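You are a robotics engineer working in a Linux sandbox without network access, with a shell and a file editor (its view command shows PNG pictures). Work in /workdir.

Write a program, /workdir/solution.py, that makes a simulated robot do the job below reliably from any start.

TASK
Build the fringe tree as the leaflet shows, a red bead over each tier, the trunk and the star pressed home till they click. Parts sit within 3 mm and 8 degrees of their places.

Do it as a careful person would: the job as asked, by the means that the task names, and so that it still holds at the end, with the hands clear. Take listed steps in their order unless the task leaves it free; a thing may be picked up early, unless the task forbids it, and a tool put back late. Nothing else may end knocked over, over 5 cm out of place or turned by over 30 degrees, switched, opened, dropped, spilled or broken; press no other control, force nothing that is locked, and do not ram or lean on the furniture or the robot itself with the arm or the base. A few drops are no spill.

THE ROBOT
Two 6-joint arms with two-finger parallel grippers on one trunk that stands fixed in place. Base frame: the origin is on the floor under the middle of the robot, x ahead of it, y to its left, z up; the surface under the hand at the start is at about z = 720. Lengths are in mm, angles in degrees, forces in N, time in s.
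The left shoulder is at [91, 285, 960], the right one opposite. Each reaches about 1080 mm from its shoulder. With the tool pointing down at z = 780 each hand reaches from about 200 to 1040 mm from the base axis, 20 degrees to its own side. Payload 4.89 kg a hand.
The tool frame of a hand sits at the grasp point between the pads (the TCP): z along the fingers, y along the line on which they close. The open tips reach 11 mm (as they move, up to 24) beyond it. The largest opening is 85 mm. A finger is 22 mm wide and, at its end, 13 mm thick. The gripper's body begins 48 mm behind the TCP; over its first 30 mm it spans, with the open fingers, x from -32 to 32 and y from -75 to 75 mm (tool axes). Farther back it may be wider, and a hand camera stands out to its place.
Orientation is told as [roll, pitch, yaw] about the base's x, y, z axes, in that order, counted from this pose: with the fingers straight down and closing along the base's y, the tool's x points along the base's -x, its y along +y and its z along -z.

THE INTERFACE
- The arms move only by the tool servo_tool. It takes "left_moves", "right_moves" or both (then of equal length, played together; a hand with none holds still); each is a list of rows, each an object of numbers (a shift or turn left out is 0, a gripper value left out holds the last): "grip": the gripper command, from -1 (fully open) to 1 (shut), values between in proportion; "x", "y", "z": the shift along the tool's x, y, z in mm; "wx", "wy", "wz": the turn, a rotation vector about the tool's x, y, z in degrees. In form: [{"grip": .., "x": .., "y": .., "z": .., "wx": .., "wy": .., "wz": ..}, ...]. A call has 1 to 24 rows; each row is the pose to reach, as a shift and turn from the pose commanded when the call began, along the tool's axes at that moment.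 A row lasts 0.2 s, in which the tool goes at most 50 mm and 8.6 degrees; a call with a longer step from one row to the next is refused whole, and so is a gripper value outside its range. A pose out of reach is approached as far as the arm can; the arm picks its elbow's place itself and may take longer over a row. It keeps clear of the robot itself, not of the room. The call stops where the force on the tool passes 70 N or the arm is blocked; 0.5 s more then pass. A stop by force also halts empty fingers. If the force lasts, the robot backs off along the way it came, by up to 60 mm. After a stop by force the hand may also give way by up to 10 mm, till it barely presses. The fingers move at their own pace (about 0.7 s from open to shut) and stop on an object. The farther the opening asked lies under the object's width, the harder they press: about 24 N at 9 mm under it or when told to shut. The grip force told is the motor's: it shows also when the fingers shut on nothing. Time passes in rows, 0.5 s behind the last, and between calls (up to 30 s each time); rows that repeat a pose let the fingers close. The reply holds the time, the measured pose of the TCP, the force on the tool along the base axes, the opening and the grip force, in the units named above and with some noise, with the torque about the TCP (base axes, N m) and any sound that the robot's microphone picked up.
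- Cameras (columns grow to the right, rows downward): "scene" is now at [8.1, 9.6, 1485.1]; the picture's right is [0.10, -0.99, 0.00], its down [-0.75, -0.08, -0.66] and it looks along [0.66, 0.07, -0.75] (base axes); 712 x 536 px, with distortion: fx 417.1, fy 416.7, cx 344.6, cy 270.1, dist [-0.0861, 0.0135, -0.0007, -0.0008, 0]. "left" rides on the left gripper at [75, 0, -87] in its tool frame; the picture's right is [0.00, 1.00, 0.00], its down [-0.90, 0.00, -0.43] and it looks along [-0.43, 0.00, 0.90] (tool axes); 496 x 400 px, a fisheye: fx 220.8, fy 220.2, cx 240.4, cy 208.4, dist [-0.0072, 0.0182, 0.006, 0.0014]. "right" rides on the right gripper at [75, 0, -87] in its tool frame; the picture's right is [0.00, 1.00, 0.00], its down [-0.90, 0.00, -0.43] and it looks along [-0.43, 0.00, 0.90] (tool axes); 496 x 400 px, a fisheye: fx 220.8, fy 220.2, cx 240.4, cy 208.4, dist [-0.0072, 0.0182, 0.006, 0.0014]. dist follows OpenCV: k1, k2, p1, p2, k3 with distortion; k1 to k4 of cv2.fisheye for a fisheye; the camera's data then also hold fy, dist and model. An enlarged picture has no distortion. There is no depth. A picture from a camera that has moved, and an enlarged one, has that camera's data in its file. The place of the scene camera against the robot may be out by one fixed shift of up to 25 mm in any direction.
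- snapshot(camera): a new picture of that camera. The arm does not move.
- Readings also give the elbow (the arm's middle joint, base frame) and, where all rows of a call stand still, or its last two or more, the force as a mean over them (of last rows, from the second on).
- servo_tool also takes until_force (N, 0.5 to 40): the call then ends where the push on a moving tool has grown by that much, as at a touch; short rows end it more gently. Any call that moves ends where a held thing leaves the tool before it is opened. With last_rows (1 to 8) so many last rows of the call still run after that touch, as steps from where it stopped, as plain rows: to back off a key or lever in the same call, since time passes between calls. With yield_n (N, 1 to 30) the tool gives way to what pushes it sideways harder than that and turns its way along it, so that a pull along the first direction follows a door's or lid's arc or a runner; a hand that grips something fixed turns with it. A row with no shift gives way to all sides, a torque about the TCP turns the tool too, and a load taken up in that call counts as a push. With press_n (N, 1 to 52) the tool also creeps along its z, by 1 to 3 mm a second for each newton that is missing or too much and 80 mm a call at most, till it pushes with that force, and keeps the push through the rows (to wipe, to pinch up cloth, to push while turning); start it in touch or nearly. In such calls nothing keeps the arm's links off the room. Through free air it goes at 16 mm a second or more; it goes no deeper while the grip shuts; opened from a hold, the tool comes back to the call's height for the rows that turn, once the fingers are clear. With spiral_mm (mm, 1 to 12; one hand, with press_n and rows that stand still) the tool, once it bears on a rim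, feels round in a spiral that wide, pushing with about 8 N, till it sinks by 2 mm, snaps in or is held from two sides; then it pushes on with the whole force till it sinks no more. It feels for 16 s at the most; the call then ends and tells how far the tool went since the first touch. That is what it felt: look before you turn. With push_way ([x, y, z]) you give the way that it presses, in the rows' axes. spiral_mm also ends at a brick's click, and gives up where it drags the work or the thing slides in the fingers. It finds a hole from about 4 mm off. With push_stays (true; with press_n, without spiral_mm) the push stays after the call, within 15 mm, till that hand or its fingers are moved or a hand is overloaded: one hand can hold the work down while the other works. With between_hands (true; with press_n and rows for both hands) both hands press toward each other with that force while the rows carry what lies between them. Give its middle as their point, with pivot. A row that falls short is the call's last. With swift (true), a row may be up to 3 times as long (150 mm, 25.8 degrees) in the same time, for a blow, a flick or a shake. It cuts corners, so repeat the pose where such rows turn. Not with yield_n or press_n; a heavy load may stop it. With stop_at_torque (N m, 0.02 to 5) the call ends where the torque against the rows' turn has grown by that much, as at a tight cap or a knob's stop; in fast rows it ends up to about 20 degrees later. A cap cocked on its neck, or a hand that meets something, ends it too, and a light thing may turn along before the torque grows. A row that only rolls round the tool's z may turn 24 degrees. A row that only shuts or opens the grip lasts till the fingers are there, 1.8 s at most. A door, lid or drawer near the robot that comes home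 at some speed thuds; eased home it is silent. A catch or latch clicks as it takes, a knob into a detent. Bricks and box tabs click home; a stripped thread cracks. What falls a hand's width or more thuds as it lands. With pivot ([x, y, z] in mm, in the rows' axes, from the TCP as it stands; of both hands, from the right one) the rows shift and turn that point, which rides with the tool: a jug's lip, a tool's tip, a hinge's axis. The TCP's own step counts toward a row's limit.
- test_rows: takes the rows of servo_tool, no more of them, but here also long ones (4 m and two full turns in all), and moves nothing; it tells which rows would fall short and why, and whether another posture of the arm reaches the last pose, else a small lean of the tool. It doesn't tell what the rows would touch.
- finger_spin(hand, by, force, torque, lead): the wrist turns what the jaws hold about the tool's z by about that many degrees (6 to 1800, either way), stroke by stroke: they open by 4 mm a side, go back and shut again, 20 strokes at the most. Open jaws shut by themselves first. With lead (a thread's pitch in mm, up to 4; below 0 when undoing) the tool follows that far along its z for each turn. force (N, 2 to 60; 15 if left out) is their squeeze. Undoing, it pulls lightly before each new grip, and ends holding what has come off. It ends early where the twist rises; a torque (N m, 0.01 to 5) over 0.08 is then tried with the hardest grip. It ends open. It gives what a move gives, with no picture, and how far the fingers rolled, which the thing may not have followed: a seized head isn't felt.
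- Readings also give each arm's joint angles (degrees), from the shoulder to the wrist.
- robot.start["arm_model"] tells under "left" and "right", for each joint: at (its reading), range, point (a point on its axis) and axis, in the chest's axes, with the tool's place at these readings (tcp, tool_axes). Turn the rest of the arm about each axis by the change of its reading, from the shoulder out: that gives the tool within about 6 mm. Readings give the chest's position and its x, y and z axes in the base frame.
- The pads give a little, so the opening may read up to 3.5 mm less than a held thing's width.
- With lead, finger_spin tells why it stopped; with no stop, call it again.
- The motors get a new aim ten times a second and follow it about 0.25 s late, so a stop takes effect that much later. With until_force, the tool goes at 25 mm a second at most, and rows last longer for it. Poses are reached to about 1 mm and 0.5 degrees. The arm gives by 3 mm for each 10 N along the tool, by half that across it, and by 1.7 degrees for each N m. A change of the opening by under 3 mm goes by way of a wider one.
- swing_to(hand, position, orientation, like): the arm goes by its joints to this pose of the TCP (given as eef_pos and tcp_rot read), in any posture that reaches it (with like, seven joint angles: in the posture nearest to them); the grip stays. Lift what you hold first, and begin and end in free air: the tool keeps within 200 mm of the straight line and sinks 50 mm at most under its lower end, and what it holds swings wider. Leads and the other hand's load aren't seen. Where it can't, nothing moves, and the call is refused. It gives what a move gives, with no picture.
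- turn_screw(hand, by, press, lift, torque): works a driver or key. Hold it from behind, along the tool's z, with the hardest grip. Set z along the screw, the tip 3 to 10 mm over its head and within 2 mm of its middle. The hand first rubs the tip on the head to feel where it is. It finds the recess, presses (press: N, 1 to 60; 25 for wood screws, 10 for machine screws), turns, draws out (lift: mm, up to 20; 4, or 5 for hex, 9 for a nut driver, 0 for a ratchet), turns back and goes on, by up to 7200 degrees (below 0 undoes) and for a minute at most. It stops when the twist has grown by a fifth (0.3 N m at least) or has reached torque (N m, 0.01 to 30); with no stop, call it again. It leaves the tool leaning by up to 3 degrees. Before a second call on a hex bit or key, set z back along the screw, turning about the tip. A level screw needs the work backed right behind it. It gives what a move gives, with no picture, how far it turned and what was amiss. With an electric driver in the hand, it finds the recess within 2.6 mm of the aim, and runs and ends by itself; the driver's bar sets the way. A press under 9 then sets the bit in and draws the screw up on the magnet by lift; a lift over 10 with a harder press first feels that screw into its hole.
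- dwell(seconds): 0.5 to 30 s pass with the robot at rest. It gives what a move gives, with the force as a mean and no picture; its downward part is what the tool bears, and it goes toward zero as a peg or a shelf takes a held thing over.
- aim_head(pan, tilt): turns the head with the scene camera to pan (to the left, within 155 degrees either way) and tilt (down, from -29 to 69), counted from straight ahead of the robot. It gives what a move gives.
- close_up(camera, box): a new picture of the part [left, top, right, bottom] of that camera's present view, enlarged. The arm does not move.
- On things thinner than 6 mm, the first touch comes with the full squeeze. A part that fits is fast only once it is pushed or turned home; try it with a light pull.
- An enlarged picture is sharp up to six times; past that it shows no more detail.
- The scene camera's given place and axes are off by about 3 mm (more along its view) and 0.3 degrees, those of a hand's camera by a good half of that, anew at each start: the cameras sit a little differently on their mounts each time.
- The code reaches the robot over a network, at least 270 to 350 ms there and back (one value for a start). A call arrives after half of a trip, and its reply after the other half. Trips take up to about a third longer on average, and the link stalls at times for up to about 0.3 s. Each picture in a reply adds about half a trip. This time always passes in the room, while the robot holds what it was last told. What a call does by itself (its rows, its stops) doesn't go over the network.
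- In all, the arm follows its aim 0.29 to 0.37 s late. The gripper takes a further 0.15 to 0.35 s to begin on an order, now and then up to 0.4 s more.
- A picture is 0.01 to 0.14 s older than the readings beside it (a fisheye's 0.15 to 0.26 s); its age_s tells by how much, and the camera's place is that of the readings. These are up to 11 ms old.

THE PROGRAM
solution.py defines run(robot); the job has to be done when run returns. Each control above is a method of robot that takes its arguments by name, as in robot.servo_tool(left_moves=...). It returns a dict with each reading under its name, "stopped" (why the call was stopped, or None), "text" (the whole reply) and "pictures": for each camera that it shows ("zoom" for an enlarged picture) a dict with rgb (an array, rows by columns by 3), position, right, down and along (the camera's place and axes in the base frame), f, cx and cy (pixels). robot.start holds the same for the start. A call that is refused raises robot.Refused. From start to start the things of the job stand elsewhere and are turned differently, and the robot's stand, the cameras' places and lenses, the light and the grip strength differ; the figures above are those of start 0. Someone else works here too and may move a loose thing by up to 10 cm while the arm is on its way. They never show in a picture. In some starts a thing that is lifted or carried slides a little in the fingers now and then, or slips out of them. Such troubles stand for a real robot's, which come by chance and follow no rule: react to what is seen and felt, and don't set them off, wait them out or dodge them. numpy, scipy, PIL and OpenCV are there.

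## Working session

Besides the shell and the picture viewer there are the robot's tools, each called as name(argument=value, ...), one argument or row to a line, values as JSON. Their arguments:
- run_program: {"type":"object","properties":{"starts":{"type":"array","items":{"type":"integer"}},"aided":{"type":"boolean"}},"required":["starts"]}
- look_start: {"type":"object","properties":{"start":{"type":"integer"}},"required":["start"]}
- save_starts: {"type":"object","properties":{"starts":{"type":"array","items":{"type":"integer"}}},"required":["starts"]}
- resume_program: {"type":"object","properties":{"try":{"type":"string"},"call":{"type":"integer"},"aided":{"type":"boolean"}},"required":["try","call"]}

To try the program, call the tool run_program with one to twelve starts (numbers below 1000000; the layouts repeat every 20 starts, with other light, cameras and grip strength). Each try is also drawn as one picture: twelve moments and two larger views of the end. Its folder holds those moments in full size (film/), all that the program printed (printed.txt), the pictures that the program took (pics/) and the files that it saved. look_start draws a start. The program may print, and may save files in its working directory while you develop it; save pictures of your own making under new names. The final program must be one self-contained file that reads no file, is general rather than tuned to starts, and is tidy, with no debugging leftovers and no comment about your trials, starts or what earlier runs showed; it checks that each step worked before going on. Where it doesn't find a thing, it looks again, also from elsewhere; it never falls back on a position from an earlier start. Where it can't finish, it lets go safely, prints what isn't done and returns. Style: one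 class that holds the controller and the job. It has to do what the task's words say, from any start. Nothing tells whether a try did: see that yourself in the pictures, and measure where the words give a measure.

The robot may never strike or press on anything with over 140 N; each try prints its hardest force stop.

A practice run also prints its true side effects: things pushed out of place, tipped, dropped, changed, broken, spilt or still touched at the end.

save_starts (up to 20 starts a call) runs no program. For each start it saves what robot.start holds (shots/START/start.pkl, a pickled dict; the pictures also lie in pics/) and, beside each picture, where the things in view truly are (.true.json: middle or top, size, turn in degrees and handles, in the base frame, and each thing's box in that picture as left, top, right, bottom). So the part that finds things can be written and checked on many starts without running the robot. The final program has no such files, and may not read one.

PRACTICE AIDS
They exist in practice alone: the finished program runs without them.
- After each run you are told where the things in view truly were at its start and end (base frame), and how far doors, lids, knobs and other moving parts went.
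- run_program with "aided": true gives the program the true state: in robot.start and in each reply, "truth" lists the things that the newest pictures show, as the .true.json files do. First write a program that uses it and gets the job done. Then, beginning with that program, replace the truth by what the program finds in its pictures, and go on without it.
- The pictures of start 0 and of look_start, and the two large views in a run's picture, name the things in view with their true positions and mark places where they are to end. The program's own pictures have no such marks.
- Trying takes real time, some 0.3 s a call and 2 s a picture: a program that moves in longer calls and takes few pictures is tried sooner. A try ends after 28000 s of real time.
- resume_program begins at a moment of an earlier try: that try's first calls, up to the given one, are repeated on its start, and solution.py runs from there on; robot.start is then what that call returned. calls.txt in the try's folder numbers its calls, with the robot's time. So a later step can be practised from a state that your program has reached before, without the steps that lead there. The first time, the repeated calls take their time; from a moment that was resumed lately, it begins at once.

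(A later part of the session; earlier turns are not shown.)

```bash
cd /workdir && wc -l core.py dev.py && sed -n 1,420p core.py
```

```text
 1180 core.py
  139 dev.py
 1319 total
"""Builds the fringe tree: trunk, five tiers with a bead over each, and the star.

The scene camera maps the table; a hand camera measures each part by fitting its
outline, on the table and again in the fingers. Parts are held with the hand
leaning, so that the trunk passes in front of the gripper while a part is led
all the way down to its seat.
"""
import itertools

import cv2
import numpy as np
from scipy import ndimage
from scipy.spatial.transform import Rotation

HANDS = {'left': 1, 'right': -1}
UP = np.array([0., 0., 1.])
LEVEL = np.eye(3)
TOOL_DOWN = np.diag([-1., 1., -1.])
CAMERA_PLACE = np.array([75., 0., -87.])
CAMERA_AXES = np.array([[0., 1., 0.], [-.9026, 0., -.4304], [-.4304, 0., .9026]])
LEAN = 50.
SHUT = 0.
ATTEMPTS = 7

# The kit, in mm. A part's origin is the lower end of its bore or foot.
TIERS = {'largest tier': (66., 48.), 'large tier': (57., 44.), 'medium tier': (48., 40.),
         'small tier': (39., 36.), 'smallest tier': (30., 33.)}
HUB, BEAD = 12., 15.
STAND_TOP, HOLDER_TOP = 46., 30.
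FOOT, COLLAR_TOP, SHOULDER, TRUNK = 24., 64., 201.5, 212.
ORDER = ['trunk', *itertools.chain(*((tier, 'bead') for tier in TIERS)), 'star']

# Colours as log(red / green), log(blue / green) against the table's grey.
COLOURS = {'red': (1.1, -.15), 'tan': (.25, -.35), 'green': (-.35, -.45), 'brown': (.45, -.45),
           'yellow': (.25, -1.2), 'plaster': (.04, -.08)}

# The hand as spheres (x, y, z, radius) in tool axes, without its fingertips.
HAND_BODY = np.array(
    [(0, side * y, z, r) for side in (-1, 1)
     for y, z, r in ((42, -20, 14), (70, -38, 17), (72, -62, 17), (68, -86, 17), (20, -35, 20), (20, -70, 27))]
    + [(0, 0, z, 40) for z in (-110, -150, -190)]
    + [(-40, 0, -98, 21), (-40, 0, -122, 21), (84, 0, -104, 23), (55, 0, -116, 10)], float)


def lathe(*profile):
    """Points on the rings (radius, z) of a convex turned body."""
    angle = np.linspace(0, 2 * np.pi, 60, endpoint=False)
    return np.vstack([np.column_stack([r * np.cos(angle), r * np.sin(angle), np.full(60, z)])
                      for r, z in profile])


def star_point(index):
    """The corners of one of the star's five points."""
    angle = np.radians(72 * index + np.array([-36, 0, 36, 0]))
    radius = np.array([13.3, 28, 13.3, 0])
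    return np.array([(r * np.sin(a), y, 31 + r * np.cos(a)) for r, a in zip(radius, angle) for y in (-6, 6)])


# A shape is a list of convex pieces (points, colour, 1 for a solid or -1 for a hole).
SHAPES = {
    'stand': [(lathe((56.2, 0)), 'plaster', 1)],
    'bead': [(lathe((7, 0), (9.2, 2.6), (10.1, 5.8), (10.1, 9.2), (9.2, 12.4), (7, BEAD)), 'red', 1),
             (lathe((4.55, BEAD - 1.1)), 'red', -1)],
    'trunk': [(lathe((4, 0), (5, 1), (5, FOOT)), 'brown', 1), (lathe((9, FOOT), (9, COLLAR_TOP)), 'brown', 1)]
    + [(lathe((4, low), (4, high)), 'brown', 1) for low, high in ((COLLAR_TOP, 140), (140, SHOULDER))]
    + [(lathe((2.5, SHOULDER), (2.5, TRUNK - 1.4), (1.3, TRUNK)), 'brown', 1)],
    'star': [(star_point(i), 'yellow', 1) for i in range(5)] + [(lathe((8, 0), (8, 11.5), (5, 17)), 'yellow', 1)],
    **{name: [(lathe((12.5, 2), (12.5, HUB - 1.4), (11.1, HUB)), 'tan', 1),
              (lathe((15, 0), (radius, HUB - height + 1)), 'green', 1)]
       for name, (radius, height) in TIERS.items()},
}
SHAPES['fallen bead'], SHAPES['fallen trunk'] = SHAPES['bead'], SHAPES['trunk']
SHAPES['fallen star'] = [(points[:, [1, 0, 2]], colour, sign) for points, colour, sign in SHAPES['star']]

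# For each part: its width between the pads, which close along its y, and the x and z of their lower corner.
GRASPS = {'bead': (20.5, 0, 1.2), 'trunk': (8., 0, COLLAR_TOP + 2.5), 'star': (12., 0, 19.),
          'fallen bead': (20.5, -5.5, -7.), 'fallen trunk': (8., -7., COLLAR_TOP + 2.5),
          'fallen star': (53.3, -9., 23.), **{name: (25., 0, 3.2) for name in TIERS}}

# The patch of colour that gives a kind of thing away: its ranges of red, of blue and of radius, its height
# on the thing's axis, how far it may be off that point, and the half size of a picture that takes in the thing.
PATCHES = {'stand': ((.25, .62), (-.8, -.1), (7, 26), -21, 75, 140),
           'tier': ((-2, -.14), (-2, -.14), (8, 75), -12, 35, 95),
           'bead': ((.62, 3), (-.45, 2), (5.5, 13), 7.5, 10, 30),
           'star': ((0, .45), (-3, -.75), (4.5, 22), 31, 15, 55),
           'trunk': ((.25, .62), (-.8, -.1), (5.5, 14), 44, 25, 175)}

# How a thing may stand or lie: shape, tilt, height of its origin over the table, spacing of the turns to try.
ATTITUDES = {
    'stand': [('stand', 0, STAND_TOP, 360)],
    'bead': [('bead', 0, 0, 360), ('fallen bead', 90, 10.1, 24)],
    'star': [('star', 0, HOLDER_TOP, 24), ('fallen star', 92, 8, 12), ('fallen star', 92, HOLDER_TOP + 8, 12)],
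    'trunk': [('trunk', 0, HOLDER_TOP - FOOT, 360),
              *(('fallen trunk', tilt, height, 5) for tilt, height in ((66, 4), (78, 5), (92, 11), (100, 38)))],
    **{name: [(name, 0, height - HUB, 360), (name, 20, height - HUB + 20, 45)] for name, (_, height) in TIERS.items()},
}


def kind(name):
    return name.split()[-1]


def stack_top(parts):
    """The height on the trunk up to which some parts fill it."""
    return COLLAR_TOP + sum({'tier': HUB, 'bead': BEAD}.get(kind(name), 0) for name in parts)


def treetop(parts, low=0.):
    """The shape of the bare end of the trunk and of the last part on it, down to a height."""
    top = stack_top(parts)
    pieces = [SHAPES['trunk'][-1], (lathe((4, max(top - 1, low)), (4, SHOULDER)), 'brown', 1)]
    if top > max(low + 25, COLLAR_TOP):
        points, colour, _ = SHAPES[parts[-1]][0]
        pieces.append((points + UP * (top - points[:, 2].max()), colour, 1))
    return pieces


def unit(vector):
    return vector / np.linalg.norm(vector, axis=-1, keepdims=True)


def turned(vector):
    """The rotation matrix of a rotation vector in degrees."""
    return Rotation.from_rotvec(vector, degrees=True).as_matrix()


def turn_of(matrix):
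    return Rotation.from_matrix(matrix).as_rotvec(degrees=True)


def leaning(azimuth, lean=LEAN):
    """Tool axes with the fingers leaning toward the azimuth and the camera on top."""
    return turned(UP * azimuth) @ turned([0, -lean, 0]) @ np.diag([1., -1., -1.])


def fingertip(opening):
    """How far the fingers reach beyond the tool's point at an opening."""
    return np.sqrt(57.15 ** 2 - (opening / 2 - 5.1) ** 2) - 32.9


def azimuth_of(axes):
    return np.degrees(np.arctan2(axes[0, 1], -axes[1, 1]))


def tilt_of(axes):
    return np.degrees(np.arccos(np.clip(axes[2, 2], -1, 1)))


class FringeTree:
    """The controller and the job."""

    def __init__(self, robot):
        self.robot = robot
        self.state = dict(robot.start)
        self.lenses = dict(robot.start['pictures'])
        self.arms = {hand: self.measure_arm(robot.start['arm_model'][hand]) for hand in HANDS}
        self.mount_error = {camera: np.zeros(6) for camera in self.lenses}
        self.grey = {camera: self.grey_of(view) for camera, view in self.lenses.items()}
        self.table = 720.
        self.things = []
        self.holder = []
        self.unknown = None
        self.stand = None
        self.calibrated = False
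        self.done = []
        self.attempts = 0
        self.grasps_tried = []
        self.hand = 'right'
        self.held = None
        self.source = None
        self.clicked = False

    # ------------------------------------------------------------------ motion

    def call(self, control, **arguments):
        reply = getattr(self.robot, control)(**arguments)
        self.state.update(reply)
        self.clicked |= 'snap' in reply['text'] or 'click' in reply['text']
        return reply

    def pose(self, hand=None):
        hand = hand or self.hand
        axes = Rotation.from_euler('xyz', self.state[hand + '_tcp_rot'], degrees=True).as_matrix() @ TOOL_DOWN
        return np.array(self.state[hand + '_eef_pos'], float), axes

    def opening(self):
        return self.state[self.hand + '_gripper_width']

    def rows_for(self, poses, opening=None):
        origin, axes = self.pose()
        rows = []
        for place, aim in poses:
            values = np.r_[axes.T @ (place - origin), turn_of(axes.T @ aim)]
            rows.append(dict(zip(('x', 'y', 'z', 'wx', 'wy', 'wz'), map(float, values))))
            if opening is not None:
                rows[-1]['grip'] = float(np.clip(1 - opening / 42.5, -1, 1))
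        return rows

    def play(self, poses, opening=None, **options):
        """Runs through the poses, a row each; tells whether the arm was stopped on the way."""
        calls = int(np.ceil(len(poses) / 22))
        for indices in np.array_split(np.arange(len(poses)), calls):
            rows = self.rows_for([poses[i] for i in indices], opening)
            stopped = self.call('servo_tool', **{self.hand + '_moves': rows}, **options)['stopped']
            if self.held and self.opening() < GRASPS[self.held[0]][0] - 5:
                name, self.held = self.held[0], None
                raise RuntimeError('the %s slipped out of the fingers' % name)
            if stopped:
                return True
        return False

    @staticmethod
    def line(start, end, speed):
        """Poses a row apart on the straight way between two poses."""
        turn = turn_of(start[1].T @ end[1])
        count = int(np.ceil(max(np.linalg.norm(end[0] - start[0]) * 5 / speed, np.linalg.norm(turn) / 7, 1e-3)))
        return [(start[0] + (end[0] - start[0]) * t, start[1] @ turned(turn * t))
                for t in np.arange(1, count + 1) / count]

    def move(self, place, axes=None, speed=120., opening=None, **options):
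        """A straight move that comes to rest; tells whether it was stopped."""
        start = self.pose()
        poses = self.line(start, (place, start[1] if axes is None else axes), speed)
        return self.play(poses + poses[-1:], opening, **options)

    def settle(self, place, axes, tolerance=.7):
        """Corrects what is left of the arm's error after a move."""
        for _ in range(3):
            now = self.pose()[0]
            if np.linalg.norm((place - now) * [1, 1, .5]) < tolerance:
                break
            self.move(now + (place - now) * .6, axes, 40)

    def set_opening(self, opening):
        self.play([self.pose()], opening)

    def swing(self, start, end, speed):
        """Poses that take the wrist round the shoulder without winding it past its stop."""
        arm = self.arms[self.hand]
        wrists = [place - axes[:, 2] * arm['hand'] - arm['base'] for place, axes in (start, end)]
        polar = np.array([(np.hypot(*wrist[:2]), np.arctan2(wrist[1], wrist[0])) for wrist in wrists])
        spin = self.winding(self.hand, *end) - self.winding(self.hand, *start)
        rest = turn_of(start[1].T @ turned(-UP * spin) @ end[1])

        def at(t):
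            axes = turned(UP * spin * t) @ start[1] @ turned(rest * t)
            radius, angle = polar[0] + (polar[1] - polar[0]) * t
            place = arm['base'] + radius * np.array([np.cos(angle), np.sin(angle), 0]) + axes[:, 2] * arm['hand']
            place[2] = start[0][2] + (end[0][2] - start[0][2]) * t
            return place, axes

        longest = np.linalg.norm(np.diff([at(t)[0] for t in np.linspace(0, 1, 11)], axis=0), axis=1).max() * 10
        count = int(np.ceil(max(longest * 5 / speed, np.hypot(spin, np.linalg.norm(rest)) / 7.5, 1e-3)))
        return [at(t) for t in np.arange(1, count + 1) / count]

    def above(self, pose, rise):
        """A pose lifted, and drawn in toward the shoulder as far as the arm's reach demands."""
        place = pose[0] + UP * rise
        inward = unit((self.arms[self.hand]['base'] - place) * [1, 1, 0])
        options = [place + inward * pull for pull in np.arange(0, rise + 1, 20)]
        return max(options, key=lambda option: min(.1, self.skeleton(self.hand, option, pose[1])[1])), pose[1]

    def route(self, place, axes, speed):
        """The lowest way up, over and down to a pose that keeps clear of everything."""
        start, end = self.pose(), (place, axes)

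        def clear(poses, margin):
            return all(self.clearance(self.hand, *pose) > margin for pose in poses)

        def tops(pose):
            margin = min(25, self.clearance(self.hand, *pose)) - 4
            lifted = [(rise, self.above(pose, rise)) for rise in range(0, 450, 45)]
            return [(rise, top, self.clearance(self.hand, *top)) for rise, top in lifted
                    if clear(self.line(pose, top, 200), margin)]

        pairs = sorted(itertools.product(tops(start), tops(end)), key=lambda pair: pair[0][0] + pair[1][0])
        for wanted in (28, 14):
            for (rise, first, gap), (drop, last, other_gap) in pairs:
                if min(gap, other_gap) > wanted and clear(self.swing(first, last, 200), wanted - 3):
                    return (self.line(start, first, speed) * (rise > 0) + self.swing(first, last, speed)
                            + self.line(last, end, speed))
        raise RuntimeError('there is no free way for the %s arm' % self.hand)

    def travel(self, place, axes, opening=None):
        poses = self.route(place, axes, 130 if self.held else 210)
        if self.play(poses + poses[-1:], opening) or np.linalg.norm(self.pose()[0] - place) > 10:
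            raise RuntimeError('the %s arm was stopped on its way' % self.hand)

    def park(self):
        """Takes the working arm up and aside, out of the scene camera's view of the table."""
        side = HANDS[self.hand]
        place = self.arms[self.hand]['base'] + [540, side * 150, 240]
        if np.linalg.norm(self.pose()[0] - place) > 15:
            self.travel(place, leaning(180 + side * 100, 0))

    def use(self, hand):
        if hand != self.hand:
            self.park()
            self.hand = hand

    # ------------------------------------------------------------------ reach and clearance

    def measure_arm(self, model):
        point, axis = np.array(model['point']), np.array(model['axis'])
        along = point - np.outer((point - point[0]) @ axis[1], axis[1])
        wrist = point[6] + axis[6] * ((point[5] - point[6]) @ axis[6])
        return {'base': point[0] + self.state['chest position'],
                'upper': np.linalg.norm(along[3] - along[1]), 'fore': np.linalg.norm(along[4] - along[3]),
                'offset': abs((point[5] - point[0]) @ axis[1]), 'link': np.linalg.norm(wrist - point[5]),
                'hand': np.linalg.norm(wrist - model['tcp'])}

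    def heading(self, hand, wrist):
        offset = min(1, self.arms[hand]['offset'] / np.hypot(*wrist[:2]))
        return np.arctan2(wrist[1], wrist[0]) + HANDS[hand] * np.arcsin(offset)

    def winding(self, hand, place, axes):
        """The tool's azimuth, counted within the one full turn that the wrist allows."""
        arm = self.arms[hand]
        heading = np.degrees(self.heading(hand, place - axes[:, 2] * arm['hand'] - arm['base']))
        return heading + (azimuth_of(axes) - heading) % 360

    def skeleton(self, hand, place, axes):
        """The hand and arm as spheres, and the ease of the posture: 1 at best, under 0 out of reach."""
        arm = self.arms[hand]
        wrist = place - axes[:, 2] * arm['hand']
        heading = self.heading(hand, wrist - arm['base'])
        across = np.array([-np.sin(heading), np.cos(heading), 0])
        link = unit(np.cross(axes[:, 2], across))
        middle = wrist - link * arm['link']
        outer = middle + across * HANDS[hand] * arm['offset']
        span = np.linalg.norm(outer - arm['base'])
        out = (outer - arm['base']) / span
        foot = np.clip((span ** 2 + arm['upper'] ** 2 - arm['fore'] ** 2) / (2 * span), -arm['upper'], arm['upper'])
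        elbow = arm['base'] + out * foot + np.cross(out, across) * np.sqrt(arm['upper'] ** 2 - foot ** 2)
        inward = -across * HANDS[hand] * arm['offset']
        bones = [(wrist + axes[:, 2] * 40, wrist - axes[:, 2] * 20, 3), (wrist, middle - link * 20, 4),
                 (middle, outer - inward * .15, 5), (outer, elbow, 10), (elbow + inward, arm['base'] + inward, 6)]
        spheres = [np.column_stack([place + HAND_BODY[:, :3] @ axes.T, HAND_BODY[:, 3]])]
        spheres += [np.column_stack([np.linspace(a, b, n), np.full(n, 45)]) for a, b, n in bones]
        wind = abs((azimuth_of(axes) - np.degrees(heading) + 180) % 360 - 180)
        ahead = (outer - arm['base']) @ np.cross(across, UP)
        ease = min(1, (arm['upper'] + arm['fore'] - 12 - span) / 60, (ahead - 130) / 120, (wind - 12) / 15)
        return np.vstack(spheres), ease

    def posts(self, things):
        """The tree and some loose parts as upright cylinders (x, y, radius, top)."""
        found = []
        if self.stand is not None:
            top = stack_top(self.done)
            rings = [(63, FOOT)] + [(9, TRUNK)] * bool(self.done) + [(28, SHOULDER + 59)] * ('star' in self.done)
            rings += [(67, min(top, COLLAR_TOP + 15)), (45, top)] * (top > COLLAR_TOP)
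            found += [(*self.stand[:2], radius, self.on_trunk(height)[2]) for radius, height in rings]
        for thing in things:
            found += self.bulk(thing['name'], thing['place'], thing['axes'])
        return found

    def holder_posts(self):
        return [(*place[:2], 43, self.table + HOLDER_TOP + 10) for place in self.holder]

    @staticmethod
    def bulk(name, place, axes):
        """A part as a few upright cylinders."""
        if name in TIERS:
            radius, height = TIERS[name]
            rings = [(radius, HUB - height * .7), (radius * .65, HUB - height * .45), (radius * .35 + 5, HUB)]
        else:
            rings = {'bead': [(11, BEAD)], 'star': [(28, 40), (10, 59)],
                     'trunk': [(9, z) for z in np.linspace(0, TRUNK, 13)]}[kind(name)]
        slant = np.hypot(*axes[2, :2])
        return [(*(place + axes[:, 2] * z)[:2], r, place[2] + axes[2, 2] * z + r * slant) for r, z in rings]

    def clearance(self, hand, place, axes, target=None):
        """The least gap in mm between the arm, with its load, and the table, the things and the other arm.

        With a target, the fingers are at work on it or on the tree, and don't count.
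        """
        spheres, ease = self.skeleton(hand, place, axes)
        if ease < 0:
            return -100.
        spheres = spheres[:-6]
        if target is None:
            tips = [(0, y, 10, 18) for y in (-1, 1) * np.array(self.state[hand + '_gripper_width'] / 2)]
            tips += self.load_spheres() if hand == self.hand else []
            tips = np.array(tips, float)
            spheres = np.vstack([np.column_stack([place + tips[:, :3] @ axes.T, tips[:, 3]]), spheres])
        body = [(0, 0, 140, 1700)] + [(*arm['base'][:2], 90, arm['base'][2]) for arm in self.arms.values()]
        others = [thing for thing in self.things if thing is not target]
        posts = np.array(body + self.holder_posts() + self.posts(others), float)
        aside = np.linalg.norm(spheres[:, None, :2] - posts[:, :2], axis=2) - posts[:, 2]
        gaps = np.hypot(aside.clip(0), (spheres[:, None, 2] - posts[:, 3]).clip(0)).min(axis=1)
        other = next(name for name in HANDS if name != hand)
        beside = self.skeleton(other, *self.pose(other))[0]
        apart = (np.linalg.norm(spheres[:, None, :3] - beside[:, :3], axis=2) - beside[:, 3]).min(axis=1) - 25
        gaps = np.minimum.reduce([gaps, apart, spheres[:, 2] - self.table + 10, self.gap_to_unknown(spheres)])
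        return float((gaps - spheres[:, 3]).min())

    def load_spheres(self):
        if not self.held:
            return []
        name, place, axes = self.held
        if name in TIERS:
            radius, height = TIERS[name]
            points = [(*point, 12) for point in lathe((radius - 10, HUB - height + 10))[::6]]
        else:
            points = {'bead': [(0, 0, 7, 12)], 'star': [(0, 0, 28, 30)],
                      'trunk': [(0, 0, z, 12) for z in np.linspace(5, TRUNK, 8)]}[kind(name)]
        return [(*(place + axes @ point[:3]), point[3]) for point in points]

    def gap_to_unknown(self, spheres):
        """The gap to places that weren't seen as bare table, where something as tall as a leaflet may stand."""
        if self.unknown is None:
            aside = np.zeros(len(spheres))
        else:
            aside = ndimage.map_coordinates(self.unknown, (spheres[:, :2] + [0, 1000]).T / 10, order=1, mode='nearest')
        return np.hypot(aside, (spheres[:, 2] - self.table - 270).clip(0)) + 15

    # ------------------------------------------------------------------ pictures

    @staticmethod
    def tones(view, blur=.7):
```

```bash
cd /workdir && sed -n 420,830p core.py
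```

```text
    def tones(view, blur=.7):
        """A picture as two log colour ratios and log brightness."""
        level = np.log(cv2.GaussianBlur(view['rgb'].astype(np.float32), (0, 0), blur) + 6)
        return np.dstack([level[..., 0] - level[..., 1], level[..., 2] - level[..., 1], level.mean(axis=2)])

    def grey_of(self, view):
        tones = self.tones(view)
        height, width = tones.shape[:2]
        fisheye = view.get('model') == 'fisheye'
        rows = slice(height // 8, height // 2) if fisheye else slice(height // 2, height * 3 // 4)
        return np.r_[np.median(tones[rows, width // 4:width * 3 // 4, :2].reshape(-1, 2), axis=0), 0]

    def prepared(self, picture, camera):
        """A picture with its camera's pose corrected and its colours set against the table."""
        error = self.mount_error[camera]
        axes = np.array([picture['right'], picture['down'], picture['along']], float)
        shift = error[:3] if camera == 'scene' else axes.T @ error[:3]
        hand = (*self.pose(), self.opening())
        return dict(picture, place=picture['position'] + shift, axes=turned(error[3:]).T @ axes, hand=hand,
                    camera=camera, tones=(self.tones(picture) - self.grey[camera]).astype(np.float32), unlike={})

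    def snapshot(self, camera):
        self.lenses[camera] = self.call('snapshot', camera=camera)['pictures'][camera]
        return self.prepared(self.lenses[camera], camera)

    def zoom(self, camera, point, half):
        """An enlarged picture of what lies within half mm of a point."""
        lens = self.lenses[camera]
        if camera == 'scene':
            view = self.prepared(lens, camera)
        else:
            place, axes = self.pose(camera)
            view = dict(lens, place=place + axes @ CAMERA_PLACE, axes=CAMERA_AXES @ axes.T)
        height, width = lens['rgb'].shape[:2]
        middle = self.project(view, point[None])[0]
        size = np.clip(lens['f'] * np.arctan2(half, np.linalg.norm(point - view['place'])), height / 12, height * .3)
        size = np.array([size * width / height, size])
        middle = np.clip(middle, size, [width, height] - size)
        box = [int(value) for value in np.r_[middle - size, middle + size]]
        return self.prepared(self.call('close_up', camera=camera, box=box)['pictures']['zoom'], camera)

    @staticmethod
    def project(view, points):
        local = (points - view['place']) @ view['axes'].T
        flat = local[:, :2] / np.maximum(local[:, 2:], 1e-3)
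        radius = np.linalg.norm(flat, axis=1, keepdims=True) + 1e-9
        if view.get('model') == 'fisheye':
            angle = np.arctan(radius)
            flat = flat * angle / radius * np.polyval([*view['dist'][::-1], 1], angle ** 2)
        elif view.get('dist') is not None:
            flat = flat * np.polyval([view['dist'][1], view['dist'][0], 1], radius ** 2)
        return flat * [view['f'], view.get('fy', view['f'])] + [view['cx'], view['cy']]

    @staticmethod
    def ground(view, pixels, height):
        """Where the rays through some pixels meet a level plane."""
        lens = np.array([[view['f'], 0, view['cx']], [0, view.get('fy', view['f']), view['cy']], [0, 0, 1]])
        undo = cv2.fisheye.undistortPoints if view.get('model') == 'fisheye' else cv2.undistortPoints
        flat = undo(np.array(pixels, float).reshape(-1, 1, 2), lens, np.array(view.get('dist', [0.] * 4), float))
        rays = np.column_stack([flat[:, 0], np.ones(len(flat))]) @ view['axes']
        return view['place'] + rays * (height - view['place'][2]) / np.minimum(rays[:, 2:], -1e-3)

    # ------------------------------------------------------------------ fitting outlines

    @staticmethod
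    def in_sight(view, points):
        """Which points a camera sees past the working hand."""
        place, axes, opening = view['hand']
        eye, rays = (view['place'] - place) @ axes, (points - view['place']) @ axes + 1e-9
        tip, half = fingertip(opening), opening / 2
        boxes = np.array([[(-12, half - 1, tip - 39), (12, half + 16, tip + 1)],
                          [(-20, half, -75), (20, half + 24, tip - 40)],
                          [(-8, half, -75), (8, half + 55, tip - 55)], [(-30, -1, -150), (30, 40, -47)]])
        depths = (np.vstack([boxes, boxes * [1, -1, 1]])[:, :, None] - eye) / rays
        return (depths.min(axis=1).max(axis=2) > depths.max(axis=1).min(axis=2).clip(max=1)).all(axis=0)

    def outline(self, view, shape, place, axes, span=(-999, 999)):
        """Samples of a part's outline: points of the part, outward normals in the picture, colours."""
        pieces = []
        for points, colour, sign in shape:
            world = place + points @ axes.T
            depth = (world - view['place']) @ view['axes'][2]
            facing = (view['place'] - world[0]) @ axes[:, 2] > .3 * depth[0]
            if depth.min() > 12 and (sign > 0 or facing):
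                pixels = self.project(view, world)
                order = cv2.convexHull(pixels.astype(np.float32), returnPoints=False).ravel()
                pieces.append((points[order], pixels[order], depth[order], colour, sign))
        samples = [(np.zeros((0, 3)), np.zeros((0, 2)), np.zeros(0, str))]
        for index, (points, pixels, depth, colour, sign) in enumerate(pieces):
            sides = np.roll(pixels, -1, axis=0) - pixels
            lengths = np.linalg.norm(sides, axis=1) + 1e-9
            ends = np.cumsum(lengths)
            marks = np.linspace(0, ends[-1], int(np.clip(ends[-1] / 4, 16, 110)), endpoint=False)
            side = np.searchsorted(ends, marks, 'right')
            after = (side + 1) % len(points)
            share = 1 - (ends[side] - marks) / lengths[side]
            spots = pixels[side] + sides[side] * share[:, None]
            share = share * depth[side] / (share * depth[side] + (1 - share) * depth[after])
            on_part = points[side] + (points[after] - points[side]) * share[:, None]
            normals = sign * sides[side][:, ::-1] * [1, -1] / lengths[side, None]
            keep = (spots > 5).all(axis=1) & (spots < np.array(view['rgb'].shape[1::-1]) - 6).all(axis=1)
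            keep &= (on_part[:, 2] >= span[0]) & (on_part[:, 2] <= span[1])
            keep &= self.in_sight(view, place + on_part @ axes.T)
            for other, (_, cover, _, shade, solid) in enumerate(pieces):
                if other != index and sign > 0 and solid > 0 and (shade == colour or other < index):
                    edges = np.roll(cover, -1, axis=0) - cover
                    to = (spots + normals * 1.5)[:, None] - cover
                    keep &= (edges[:, 0] * to[..., 1] - edges[:, 1] * to[..., 0] < 0).any(axis=1)
            samples.append((on_part[keep], normals[keep], np.full(keep.sum(), colour)))
        return [np.concatenate(column) for column in zip(*samples)]

    @staticmethod
    def sample(image, pixels):
        pixels = pixels.astype(np.float32)
        return cv2.remap(image, pixels[..., 0], pixels[..., 1], cv2.INTER_LINEAR, borderMode=cv2.BORDER_REPLICATE)

    @staticmethod
    def unlike(tones, colour):
        """How far tones are from a colour, pale or deep: 0 if they match it, 1 if they are something else."""
        strength = np.hypot(*colour[:2])
        depth = np.clip(tones[..., :2] @ colour[:2] / (strength ** 2 + 1e-6), .75, 1.3)
        distance = np.linalg.norm(tones[..., :2] - depth[..., None] * colour[:2], axis=-1)
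        if len(colour) > 2:
            distance = np.hypot(distance, max(.4 - .45 * strength, 0) * (tones[..., 2] - colour[2]))
        return np.minimum(distance / (.2 + .2 * strength), 1).astype(np.float32)

    def best_shift(self, view, spots, normals, colours, reach):
        """The shift in the picture, within reach pixels, that lays an outline best on its colours; and its score."""
        step = max(1.5, reach / 45)
        line = np.arange(-int(reach / step), int(reach / step) + 1) * step
        shifts = np.stack(np.meshgrid(line, line), axis=-1).reshape(-1, 1, 2)
        score = -np.linalg.norm(shifts[:, 0], axis=1) / reach * .05
        for colour in set(colours):
            if colour not in view['unlike']:
                view['unlike'][colour] = self.unlike(view['tones'], np.array(COLOURS[colour]))
            chosen = np.flatnonzero(colours == colour)[::max(1, len(spots) // 120)]
            outside, inside = (self.sample(view['unlike'][colour], shifts + spots[chosen] + normals[chosen] * depth)
                               for depth in (step + 1, -step - 1))
            score += (outside - inside - .3 * inside).mean(axis=1) / len(set(colours))
        return shifts[score.argmax(), 0], score.max()

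    def edges(self, view, spots, normals, colours, reach):
        """How far along each normal the part's edge lies, and whether there is one."""
        steps = np.arange(-reach - 4, reach + 4.1, .5)
        pixels = spots[:, None] + normals[:, None] * steps[:, None]
        tones = self.sample(view['tones'], pixels)
        foreign = np.zeros(tones.shape[:2], np.float32)
        for colour in set(colours):
            chosen = colours == colour
            inner = tones[chosen][:, (steps > -5) & (steps < -1)].reshape(-1, 3)
            like = self.unlike(inner, np.array(COLOURS[colour])) < .8
            shade = np.median(inner[like], axis=0) if like.mean() > .15 else np.array(COLOURS[colour])
            foreign[chosen] = self.unlike(tones[chosen], shade)
        smooth = ndimage.uniform_filter1d(foreign, 5, axis=1)
        rise = smooth[:, 8:] - smooth[:, :-8]
        at = (rise[:, 4:-4] - .15 * np.abs(steps[8:-8]) / reach).argmax(axis=1) + 8
        rows = np.arange(len(spots))
        found = (rise[rows, at - 4] > .2) & (smooth[rows, at - 6] < .65)
        rgb = self.sample(view['rgb'].astype(np.float32), pixels)[rows[:, None], at[:, None] + np.arange(-6, 7)]
        slope = np.diff((rgb * (rgb[:, -1:] - rgb[:, :1])).sum(axis=2), axis=1).clip(0) ** 2 + 1e-9
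        return steps[at] + (slope * np.arange(-2.75, 3, .5)).sum(axis=1) / slope.sum(axis=1), found

    def fit(self, view, shape, place, axes, slack, reach, span=(-999, 999)):
        """Fits a shape to its outline in a picture, starting within reach mm of it.

        The slack tells how far the part may be from the guess along and about its own axes.
        Two more unknowns let the outlines of wood and of fringe look a little fat or lean.
        Returns the place, the axes and the share of the outline that was confirmed.
        """
        slack = np.r_[slack, .12, 1.5]
        change = np.zeros(8)

        def posed(values):
            return place + axes @ values[:3], axes @ turned(values[3:6])

        def pixels(points, values):
            origin, frame = posed(values)
            return self.project(view, origin + points @ frame.T)

        for stage, width in enumerate((0, 10, 6, 4, 3, 3)):
            points, normals, colours = self.outline(view, shape, *posed(change), span)
            if len(points) < 8:
                return place, axes, 0.
            fringe = colours == 'green'
            scale = view['f'] / np.linalg.norm(place + axes @ points.mean(axis=0) - view['place'])
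            spots = pixels(points, change)
            slopes = np.column_stack([((pixels(points, change + step) - spots) * normals).sum(axis=1) / .01
                                      for step in np.eye(8)[:6] * .01] + [scale * ~fringe, scale * fringe])
            spots = spots + normals * (slopes[:, 6:] @ change[6:])[:, None]
            noise = np.hypot(.5, scale * np.where(fringe, 1., .1))
            if stage == 0:
                offsets = normals @ self.best_shift(view, spots, normals, colours, max(reach * scale, 3))[0]
                found = np.ones(len(points), bool)
                slopes[:, 3:] = 0
                noise = noise + 2
            else:
                offsets, found = self.edges(view, spots, normals, colours, width * np.clip(scale / 2, .4, 1))
            step = np.zeros(8)
            for spread in (width + 2, width / 2 + 1, 2, 1.5) if stage else (1e3,):
                weight = found / noise ** 2 / (1 + ((offsets - slopes @ step) / (spread * noise)) ** 2) ** 2
                weight = weight / max(1, len(points) / 20)
                step = np.linalg.solve(slopes.T @ (slopes * weight[:, None]) + np.diag(slack ** -2),
                                       slopes.T @ (weight * offsets) - change / slack ** 2)
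            change = change + step
        near = found & (np.abs(offsets) < 2.5 * noise)
        return (*posed(change), float(np.mean([near[colours == colour].mean() for colour in set(colours)])))

    # ------------------------------------------------------------------ the table

    def bare_table(self, view):
        """The mask of the smooth grey surface."""
        tones = cv2.GaussianBlur(view['tones'], (0, 0), .7)
        centre = np.zeros(tones.shape[:2], np.uint8)
        corners = np.array([[x, y, self.table] for x, y in ((330, -300), (330, 300), (700, 300), (700, -300))])
        centre = cv2.fillConvexPoly(centre, self.project(view, corners).astype(np.int32), 1) > 0
        level = tones[..., 2] - np.median(tones[..., 2][centre])
        slope = np.hypot(cv2.Sobel(level, cv2.CV_32F, 1, 0), cv2.Sobel(level, cv2.CV_32F, 0, 1)) / 8
        smooth = (slope < .03) & (np.linalg.norm(tones[..., :2], axis=2) < .18) & (level < .5)
        labels = ndimage.label(ndimage.binary_opening(smooth, np.ones((3, 3))))[0]
        counts = np.bincount(labels[centre], minlength=2)
        counts[0] = 0
        return np.isin(labels, np.flatnonzero(counts > .1 * counts.max()))

    def covered(self, view, posts, margin):
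        """The mask of what some upright cylinders hide."""
        mask = np.zeros(view['rgb'].shape[:2], np.uint8)
        for x, y, radius, top in posts:
            points = lathe((radius + margin, self.table), (radius + margin, top + margin / 2)) + [x, y, 0]
            cv2.fillConvexPoly(mask, cv2.convexHull(self.project(view, points).astype(np.int32)), 1)
        return mask > 0

    def explained(self, view, sort):
        """The mask of the tree and of the known things of a kind."""
        return self.covered(view, self.posts([thing for thing in self.things if kind(thing['name']) == sort]), 3)

    def patches(self, view, table, sort):
        """The pixels at the middle of unexplained patches of a kind's colour, those amid bare table first."""
        reds, blues, radii = PATCHES[sort][:3]
        red, blue = view['tones'][..., 0], view['tones'][..., 1]
        mask = (red > reds[0]) & (red < reds[1]) & (blue > blues[0]) & (blue < blues[1])
        bridge = cv2.getStructuringElement(cv2.MORPH_ELLIPSE, (25, 25) if sort == 'tier' else (3, 3))
        mask = cv2.morphologyEx((mask & ~self.explained(view, sort)).astype(np.uint8), cv2.MORPH_CLOSE, bridge)
        depth = ndimage.gaussian_filter(ndimage.distance_transform_edt(mask), .5)
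        rows, columns = np.nonzero((depth == ndimage.maximum_filter(depth, 7)) & (depth > 1))
        taken, found = [], []
        for radius, x, y in sorted(zip(depth[rows, columns], columns, rows), reverse=True):
            if any(np.hypot(x - u, y - v) < 1.5 * size + 4 for u, v, size in taken):
                continue
            taken.append((x, y, radius))
            point = self.ground(view, [(x, y)], self.table + 15)[0]
            pixel = np.linalg.norm(point - view['place']) / view['f']
            around = int(radius + 45 / pixel)
            free = table[max(y - around, 0):y + around, max(x - around, 0):x + around].mean()
            if radii[0] < radius * pixel < radii[1] and 150 < point[0] < 1080 and abs(point[1]) < 800 and free > .03:
                found.append((free, (x, y)))
        return [pixel for _, pixel in sorted(found, reverse=True)]

    def measure(self, view, thing, reach, span=(-999, 999)):
        """Fits a loose thing with the freedom that its way of resting leaves it; returns the confirmed share."""
        name, play = thing['name'], reach / 2
        spin = 15 if kind(name) == 'star' else .01
        if name == 'fallen bead':
            slack = (.3, 40, 40, 20, .3, spin)
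        elif name.startswith('fallen'):
            slack = (play, 40, 40, 15, play, min(play, spin))
        elif name in TIERS and tilt_of(thing['axes']) > 3:
            slack = (40, 40, play, play, play, spin)
        else:
            slack = (40, 40, .2, .2, .2, spin)
        thing['place'], thing['axes'], share = self.fit(view, SHAPES[name], thing['place'], thing['axes'], slack,
                                                        reach, span)
        return share

    def guesses(self, view, near, pixel, attitudes):
        """The few poses of a thing at a pixel whose outlines match an enlarged picture best."""
        ranked = []
        for name, tilt, height, spacing in attitudes:
            middle, reach = PATCHES[kind(name)][3:5]
            for azimuth in range(0, 360, spacing):
                axes = turned(UP * azimuth) @ turned([0, tilt, 0])
                point = self.ground(view, [pixel], self.table + height + axes[2, 2] * middle)[0]
                place = point - axes[:, 2] * middle
                points, normals, colours = self.outline(near, SHAPES[name], place, axes)
                if len(points) > 15:
                    spots = self.project(near, place + points @ axes.T)
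                    pixels = reach * near['f'] / np.linalg.norm(point - near['place'])
                    score = self.best_shift(near, spots, normals, colours, pixels)[1]
                    ranked.append((score, {'name': name, 'place': place, 'axes': axes}))
        return [thing for _, thing in sorted(ranked, key=lambda entry: -entry[0])[:5]]

    def recognise(self, view, pixel, names):
        """Which of some things, all of one kind, is at a pixel and how it rests there; None if it is none of them."""
        reach, half = PATCHES[kind(names[0])][4:]
        near = self.zoom(view['camera'], self.ground(view, [pixel], self.table + 25)[0], half)
        best, wanted = None, .55
        for upright in (True, False):
            attitudes = [way for name in names for way in ATTITUDES[name] if (way[1] == 0) == upright]
            for thing in self.guesses(view, near, pixel, attitudes):
                share = self.measure(near, thing, reach, (FOOT if thing['name'] == 'trunk' else -999, 999))
                if share - .06 * (not upright) > wanted:
                    best, wanted = thing, share - .06 * (not upright)
            if wanted > .85:
                break
        return best

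    def missing(self, sort):
        """The parts of a kind that are neither on the tree, nor in the hand, nor on the map."""
        if sort == 'stand':
            return ['stand'] * (self.stand is None)
        names = [name for name in ORDER[len(self.done) + bool(self.held):] if kind(name) == sort]
        return [name for name in dict.fromkeys(names) if names.count(name) > len(self.loose(name))]

    def read_table(self, view, table):
        """Adds to the map those missing things that a picture shows."""
        for sort in PATCHES:
            for pixel in self.patches(view, table, sort):
                if self.missing(sort) and not self.explained(view, sort)[pixel[::-1]]:
                    thing = self.recognise(view, pixel, self.missing(sort))
                    if thing and sort == 'stand':
                        self.stand = thing['place']
                    elif thing:
                        self.things.append(thing)
        trunk, star = ([thing['place'] for thing in self.things if thing['name'] == name] for name in ('trunk', 'star'))
        if trunk and star:
            self.holder = np.linspace(trunk[0], star[0], 3)
        elif star and len(self.holder):
            self.holder = self.holder + star[0] - self.holder[-1]

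    def still_there(self, view, table, thing):
        """Whether a thing's place is taken or hidden, rather than bare."""
        points = np.vstack([(points + points.mean(axis=0)) / 2 for points, _, _ in SHAPES[thing['name']]])
        pixels = self.project(view, thing['place'] + points @ thing['axes'].T)
        return self.sample(table.astype(np.uint8), pixels[None]).mean() < .2

    def survey(self):
        """Brings the map of the table up to date, with both arms out of the way."""
        self.park()
        view = self.snapshot('scene')
        table = self.bare_table(view)
        self.things = [thing for thing in self.things if self.still_there(view, table, thing)]
        self.read_table(view, table)
        self.map_unknown(view, table)

    def search(self, name):
        """Looks from above, with the hand cameras, for a part that the scene camera does not show."""
        for hand, (x, y) in itertools.product(HANDS, ((720, 130), (420, 400))):
            if not self.loose(name):
                self.use(hand)
                side = HANDS[hand]
                self.travel(np.array([x, side * y, self.table + 340]), leaning(180 + side * 100, 25), opening=85)
                view = self.snapshot(hand)
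                self.read_table(view, self.bare_table(view))
        if not self.loose(name):
            raise RuntimeError('no %s is to be seen' % name)

    def map_unknown(self, view, table):
        """Keeps, on a 10 mm grid, the distance to whatever is neither bare table nor a part of the kit."""
        known = (table | self.covered(view, self.holder_posts() + self.posts(self.things), 18)).astype(np.uint8)
        x, y = np.mgrid[0:1300:10, -1000:1000:10]
        cells = self.project(view, np.column_stack([x.ravel(), y.ravel(), np.full(x.size, self.table)]))
        free = self.sample(known, cells.reshape(*x.shape, 2)) > 0
        past_edge = (np.cumsum(free, axis=1) == 0) & (y < 0) & free.any(axis=1, keepdims=True)
        taken = ndimage.binary_opening(~free & ~past_edge & (x > 400) | (x > 1150), np.ones((4, 4)))
        self.unknown = ndimage.distance_transform_edt(~taken) * 10

    def loose(self, name):
        return [thing for thing in self.things if thing['name'] in (name, 'fallen ' + name)]

    def find_tree(self):
        """Checks with the scene camera that the tree stands where it did, and follows it if it was moved."""
        points, colour, _ = SHAPES[ORDER[1]][1] if len(self.done) > 1 else SHAPES['stand'][0]
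        shape = treetop(self.done) if self.done else []
        shape.append((points + UP * (COLLAR_TOP if len(self.done) > 1 else FOOT), colour, 1))
        foot, best, wanted = self.on_trunk(0), None, .5
        for reach in (8, 115):
            view = self.zoom('scene', self.on_trunk(100), 125 + reach)
            place, _, share = self.fit(view, shape, foot, LEVEL, (60, 60, .01, .01, .01, .01), reach)
            if share > wanted:
                best, wanted = place, share + .1
            if share > .65:
                break
        if best is not None and np.linalg.norm(best - foot) > 6:
            self.stand = best + UP * FOOT

    # ------------------------------------------------------------------ calibration

    def calibrate(self, hand):
        """Finds how a hand camera sits on its mount, by measuring the stand from several sides."""
        self.use(hand)
        stand = self.stand

        def stance(azimuth, lean, distance, ahead=0.):
            axes = leaning(azimuth, lean)
            return stand - axes @ (CAMERA_PLACE + distance * (CAMERA_AXES[2] - ahead * CAMERA_AXES[1])), axes

        heading = np.degrees(self.heading(hand, stand - self.arms[hand]['base']))
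        side = -HANDS[hand]
        readings = []
        for turn, lean, distance, ahead in ((50, 50, 330, .3), (50, 50, 190, 0), (110, 0, 200, .15), (190, 25, 190, 0)):
            options = [stance(heading + side * (turn + extra), lean, distance + further, ahead)
                       for further in (0, 60, 130) for extra in (0, -20, 20, 40, 60)]
            options = [pose for pose in options if self.clearance(hand, *pose) > 25]
            if options:
                self.travel(*options[0], opening=85)
                view = self.zoom(hand, stand, 70 if readings else 100)
                stand = self.sight_stand(view, stand)
                readings.append((view, stand))
        if len(readings) < 3:
            raise RuntimeError('the %s arm cannot look round the stand' % hand)
        rows, values = [np.diag([1e-3] * 3 + [1 / 3] * 3 + [1 / .25] * 3 + [1 / .003])], [np.zeros(10)]
        for view, place in readings:
```

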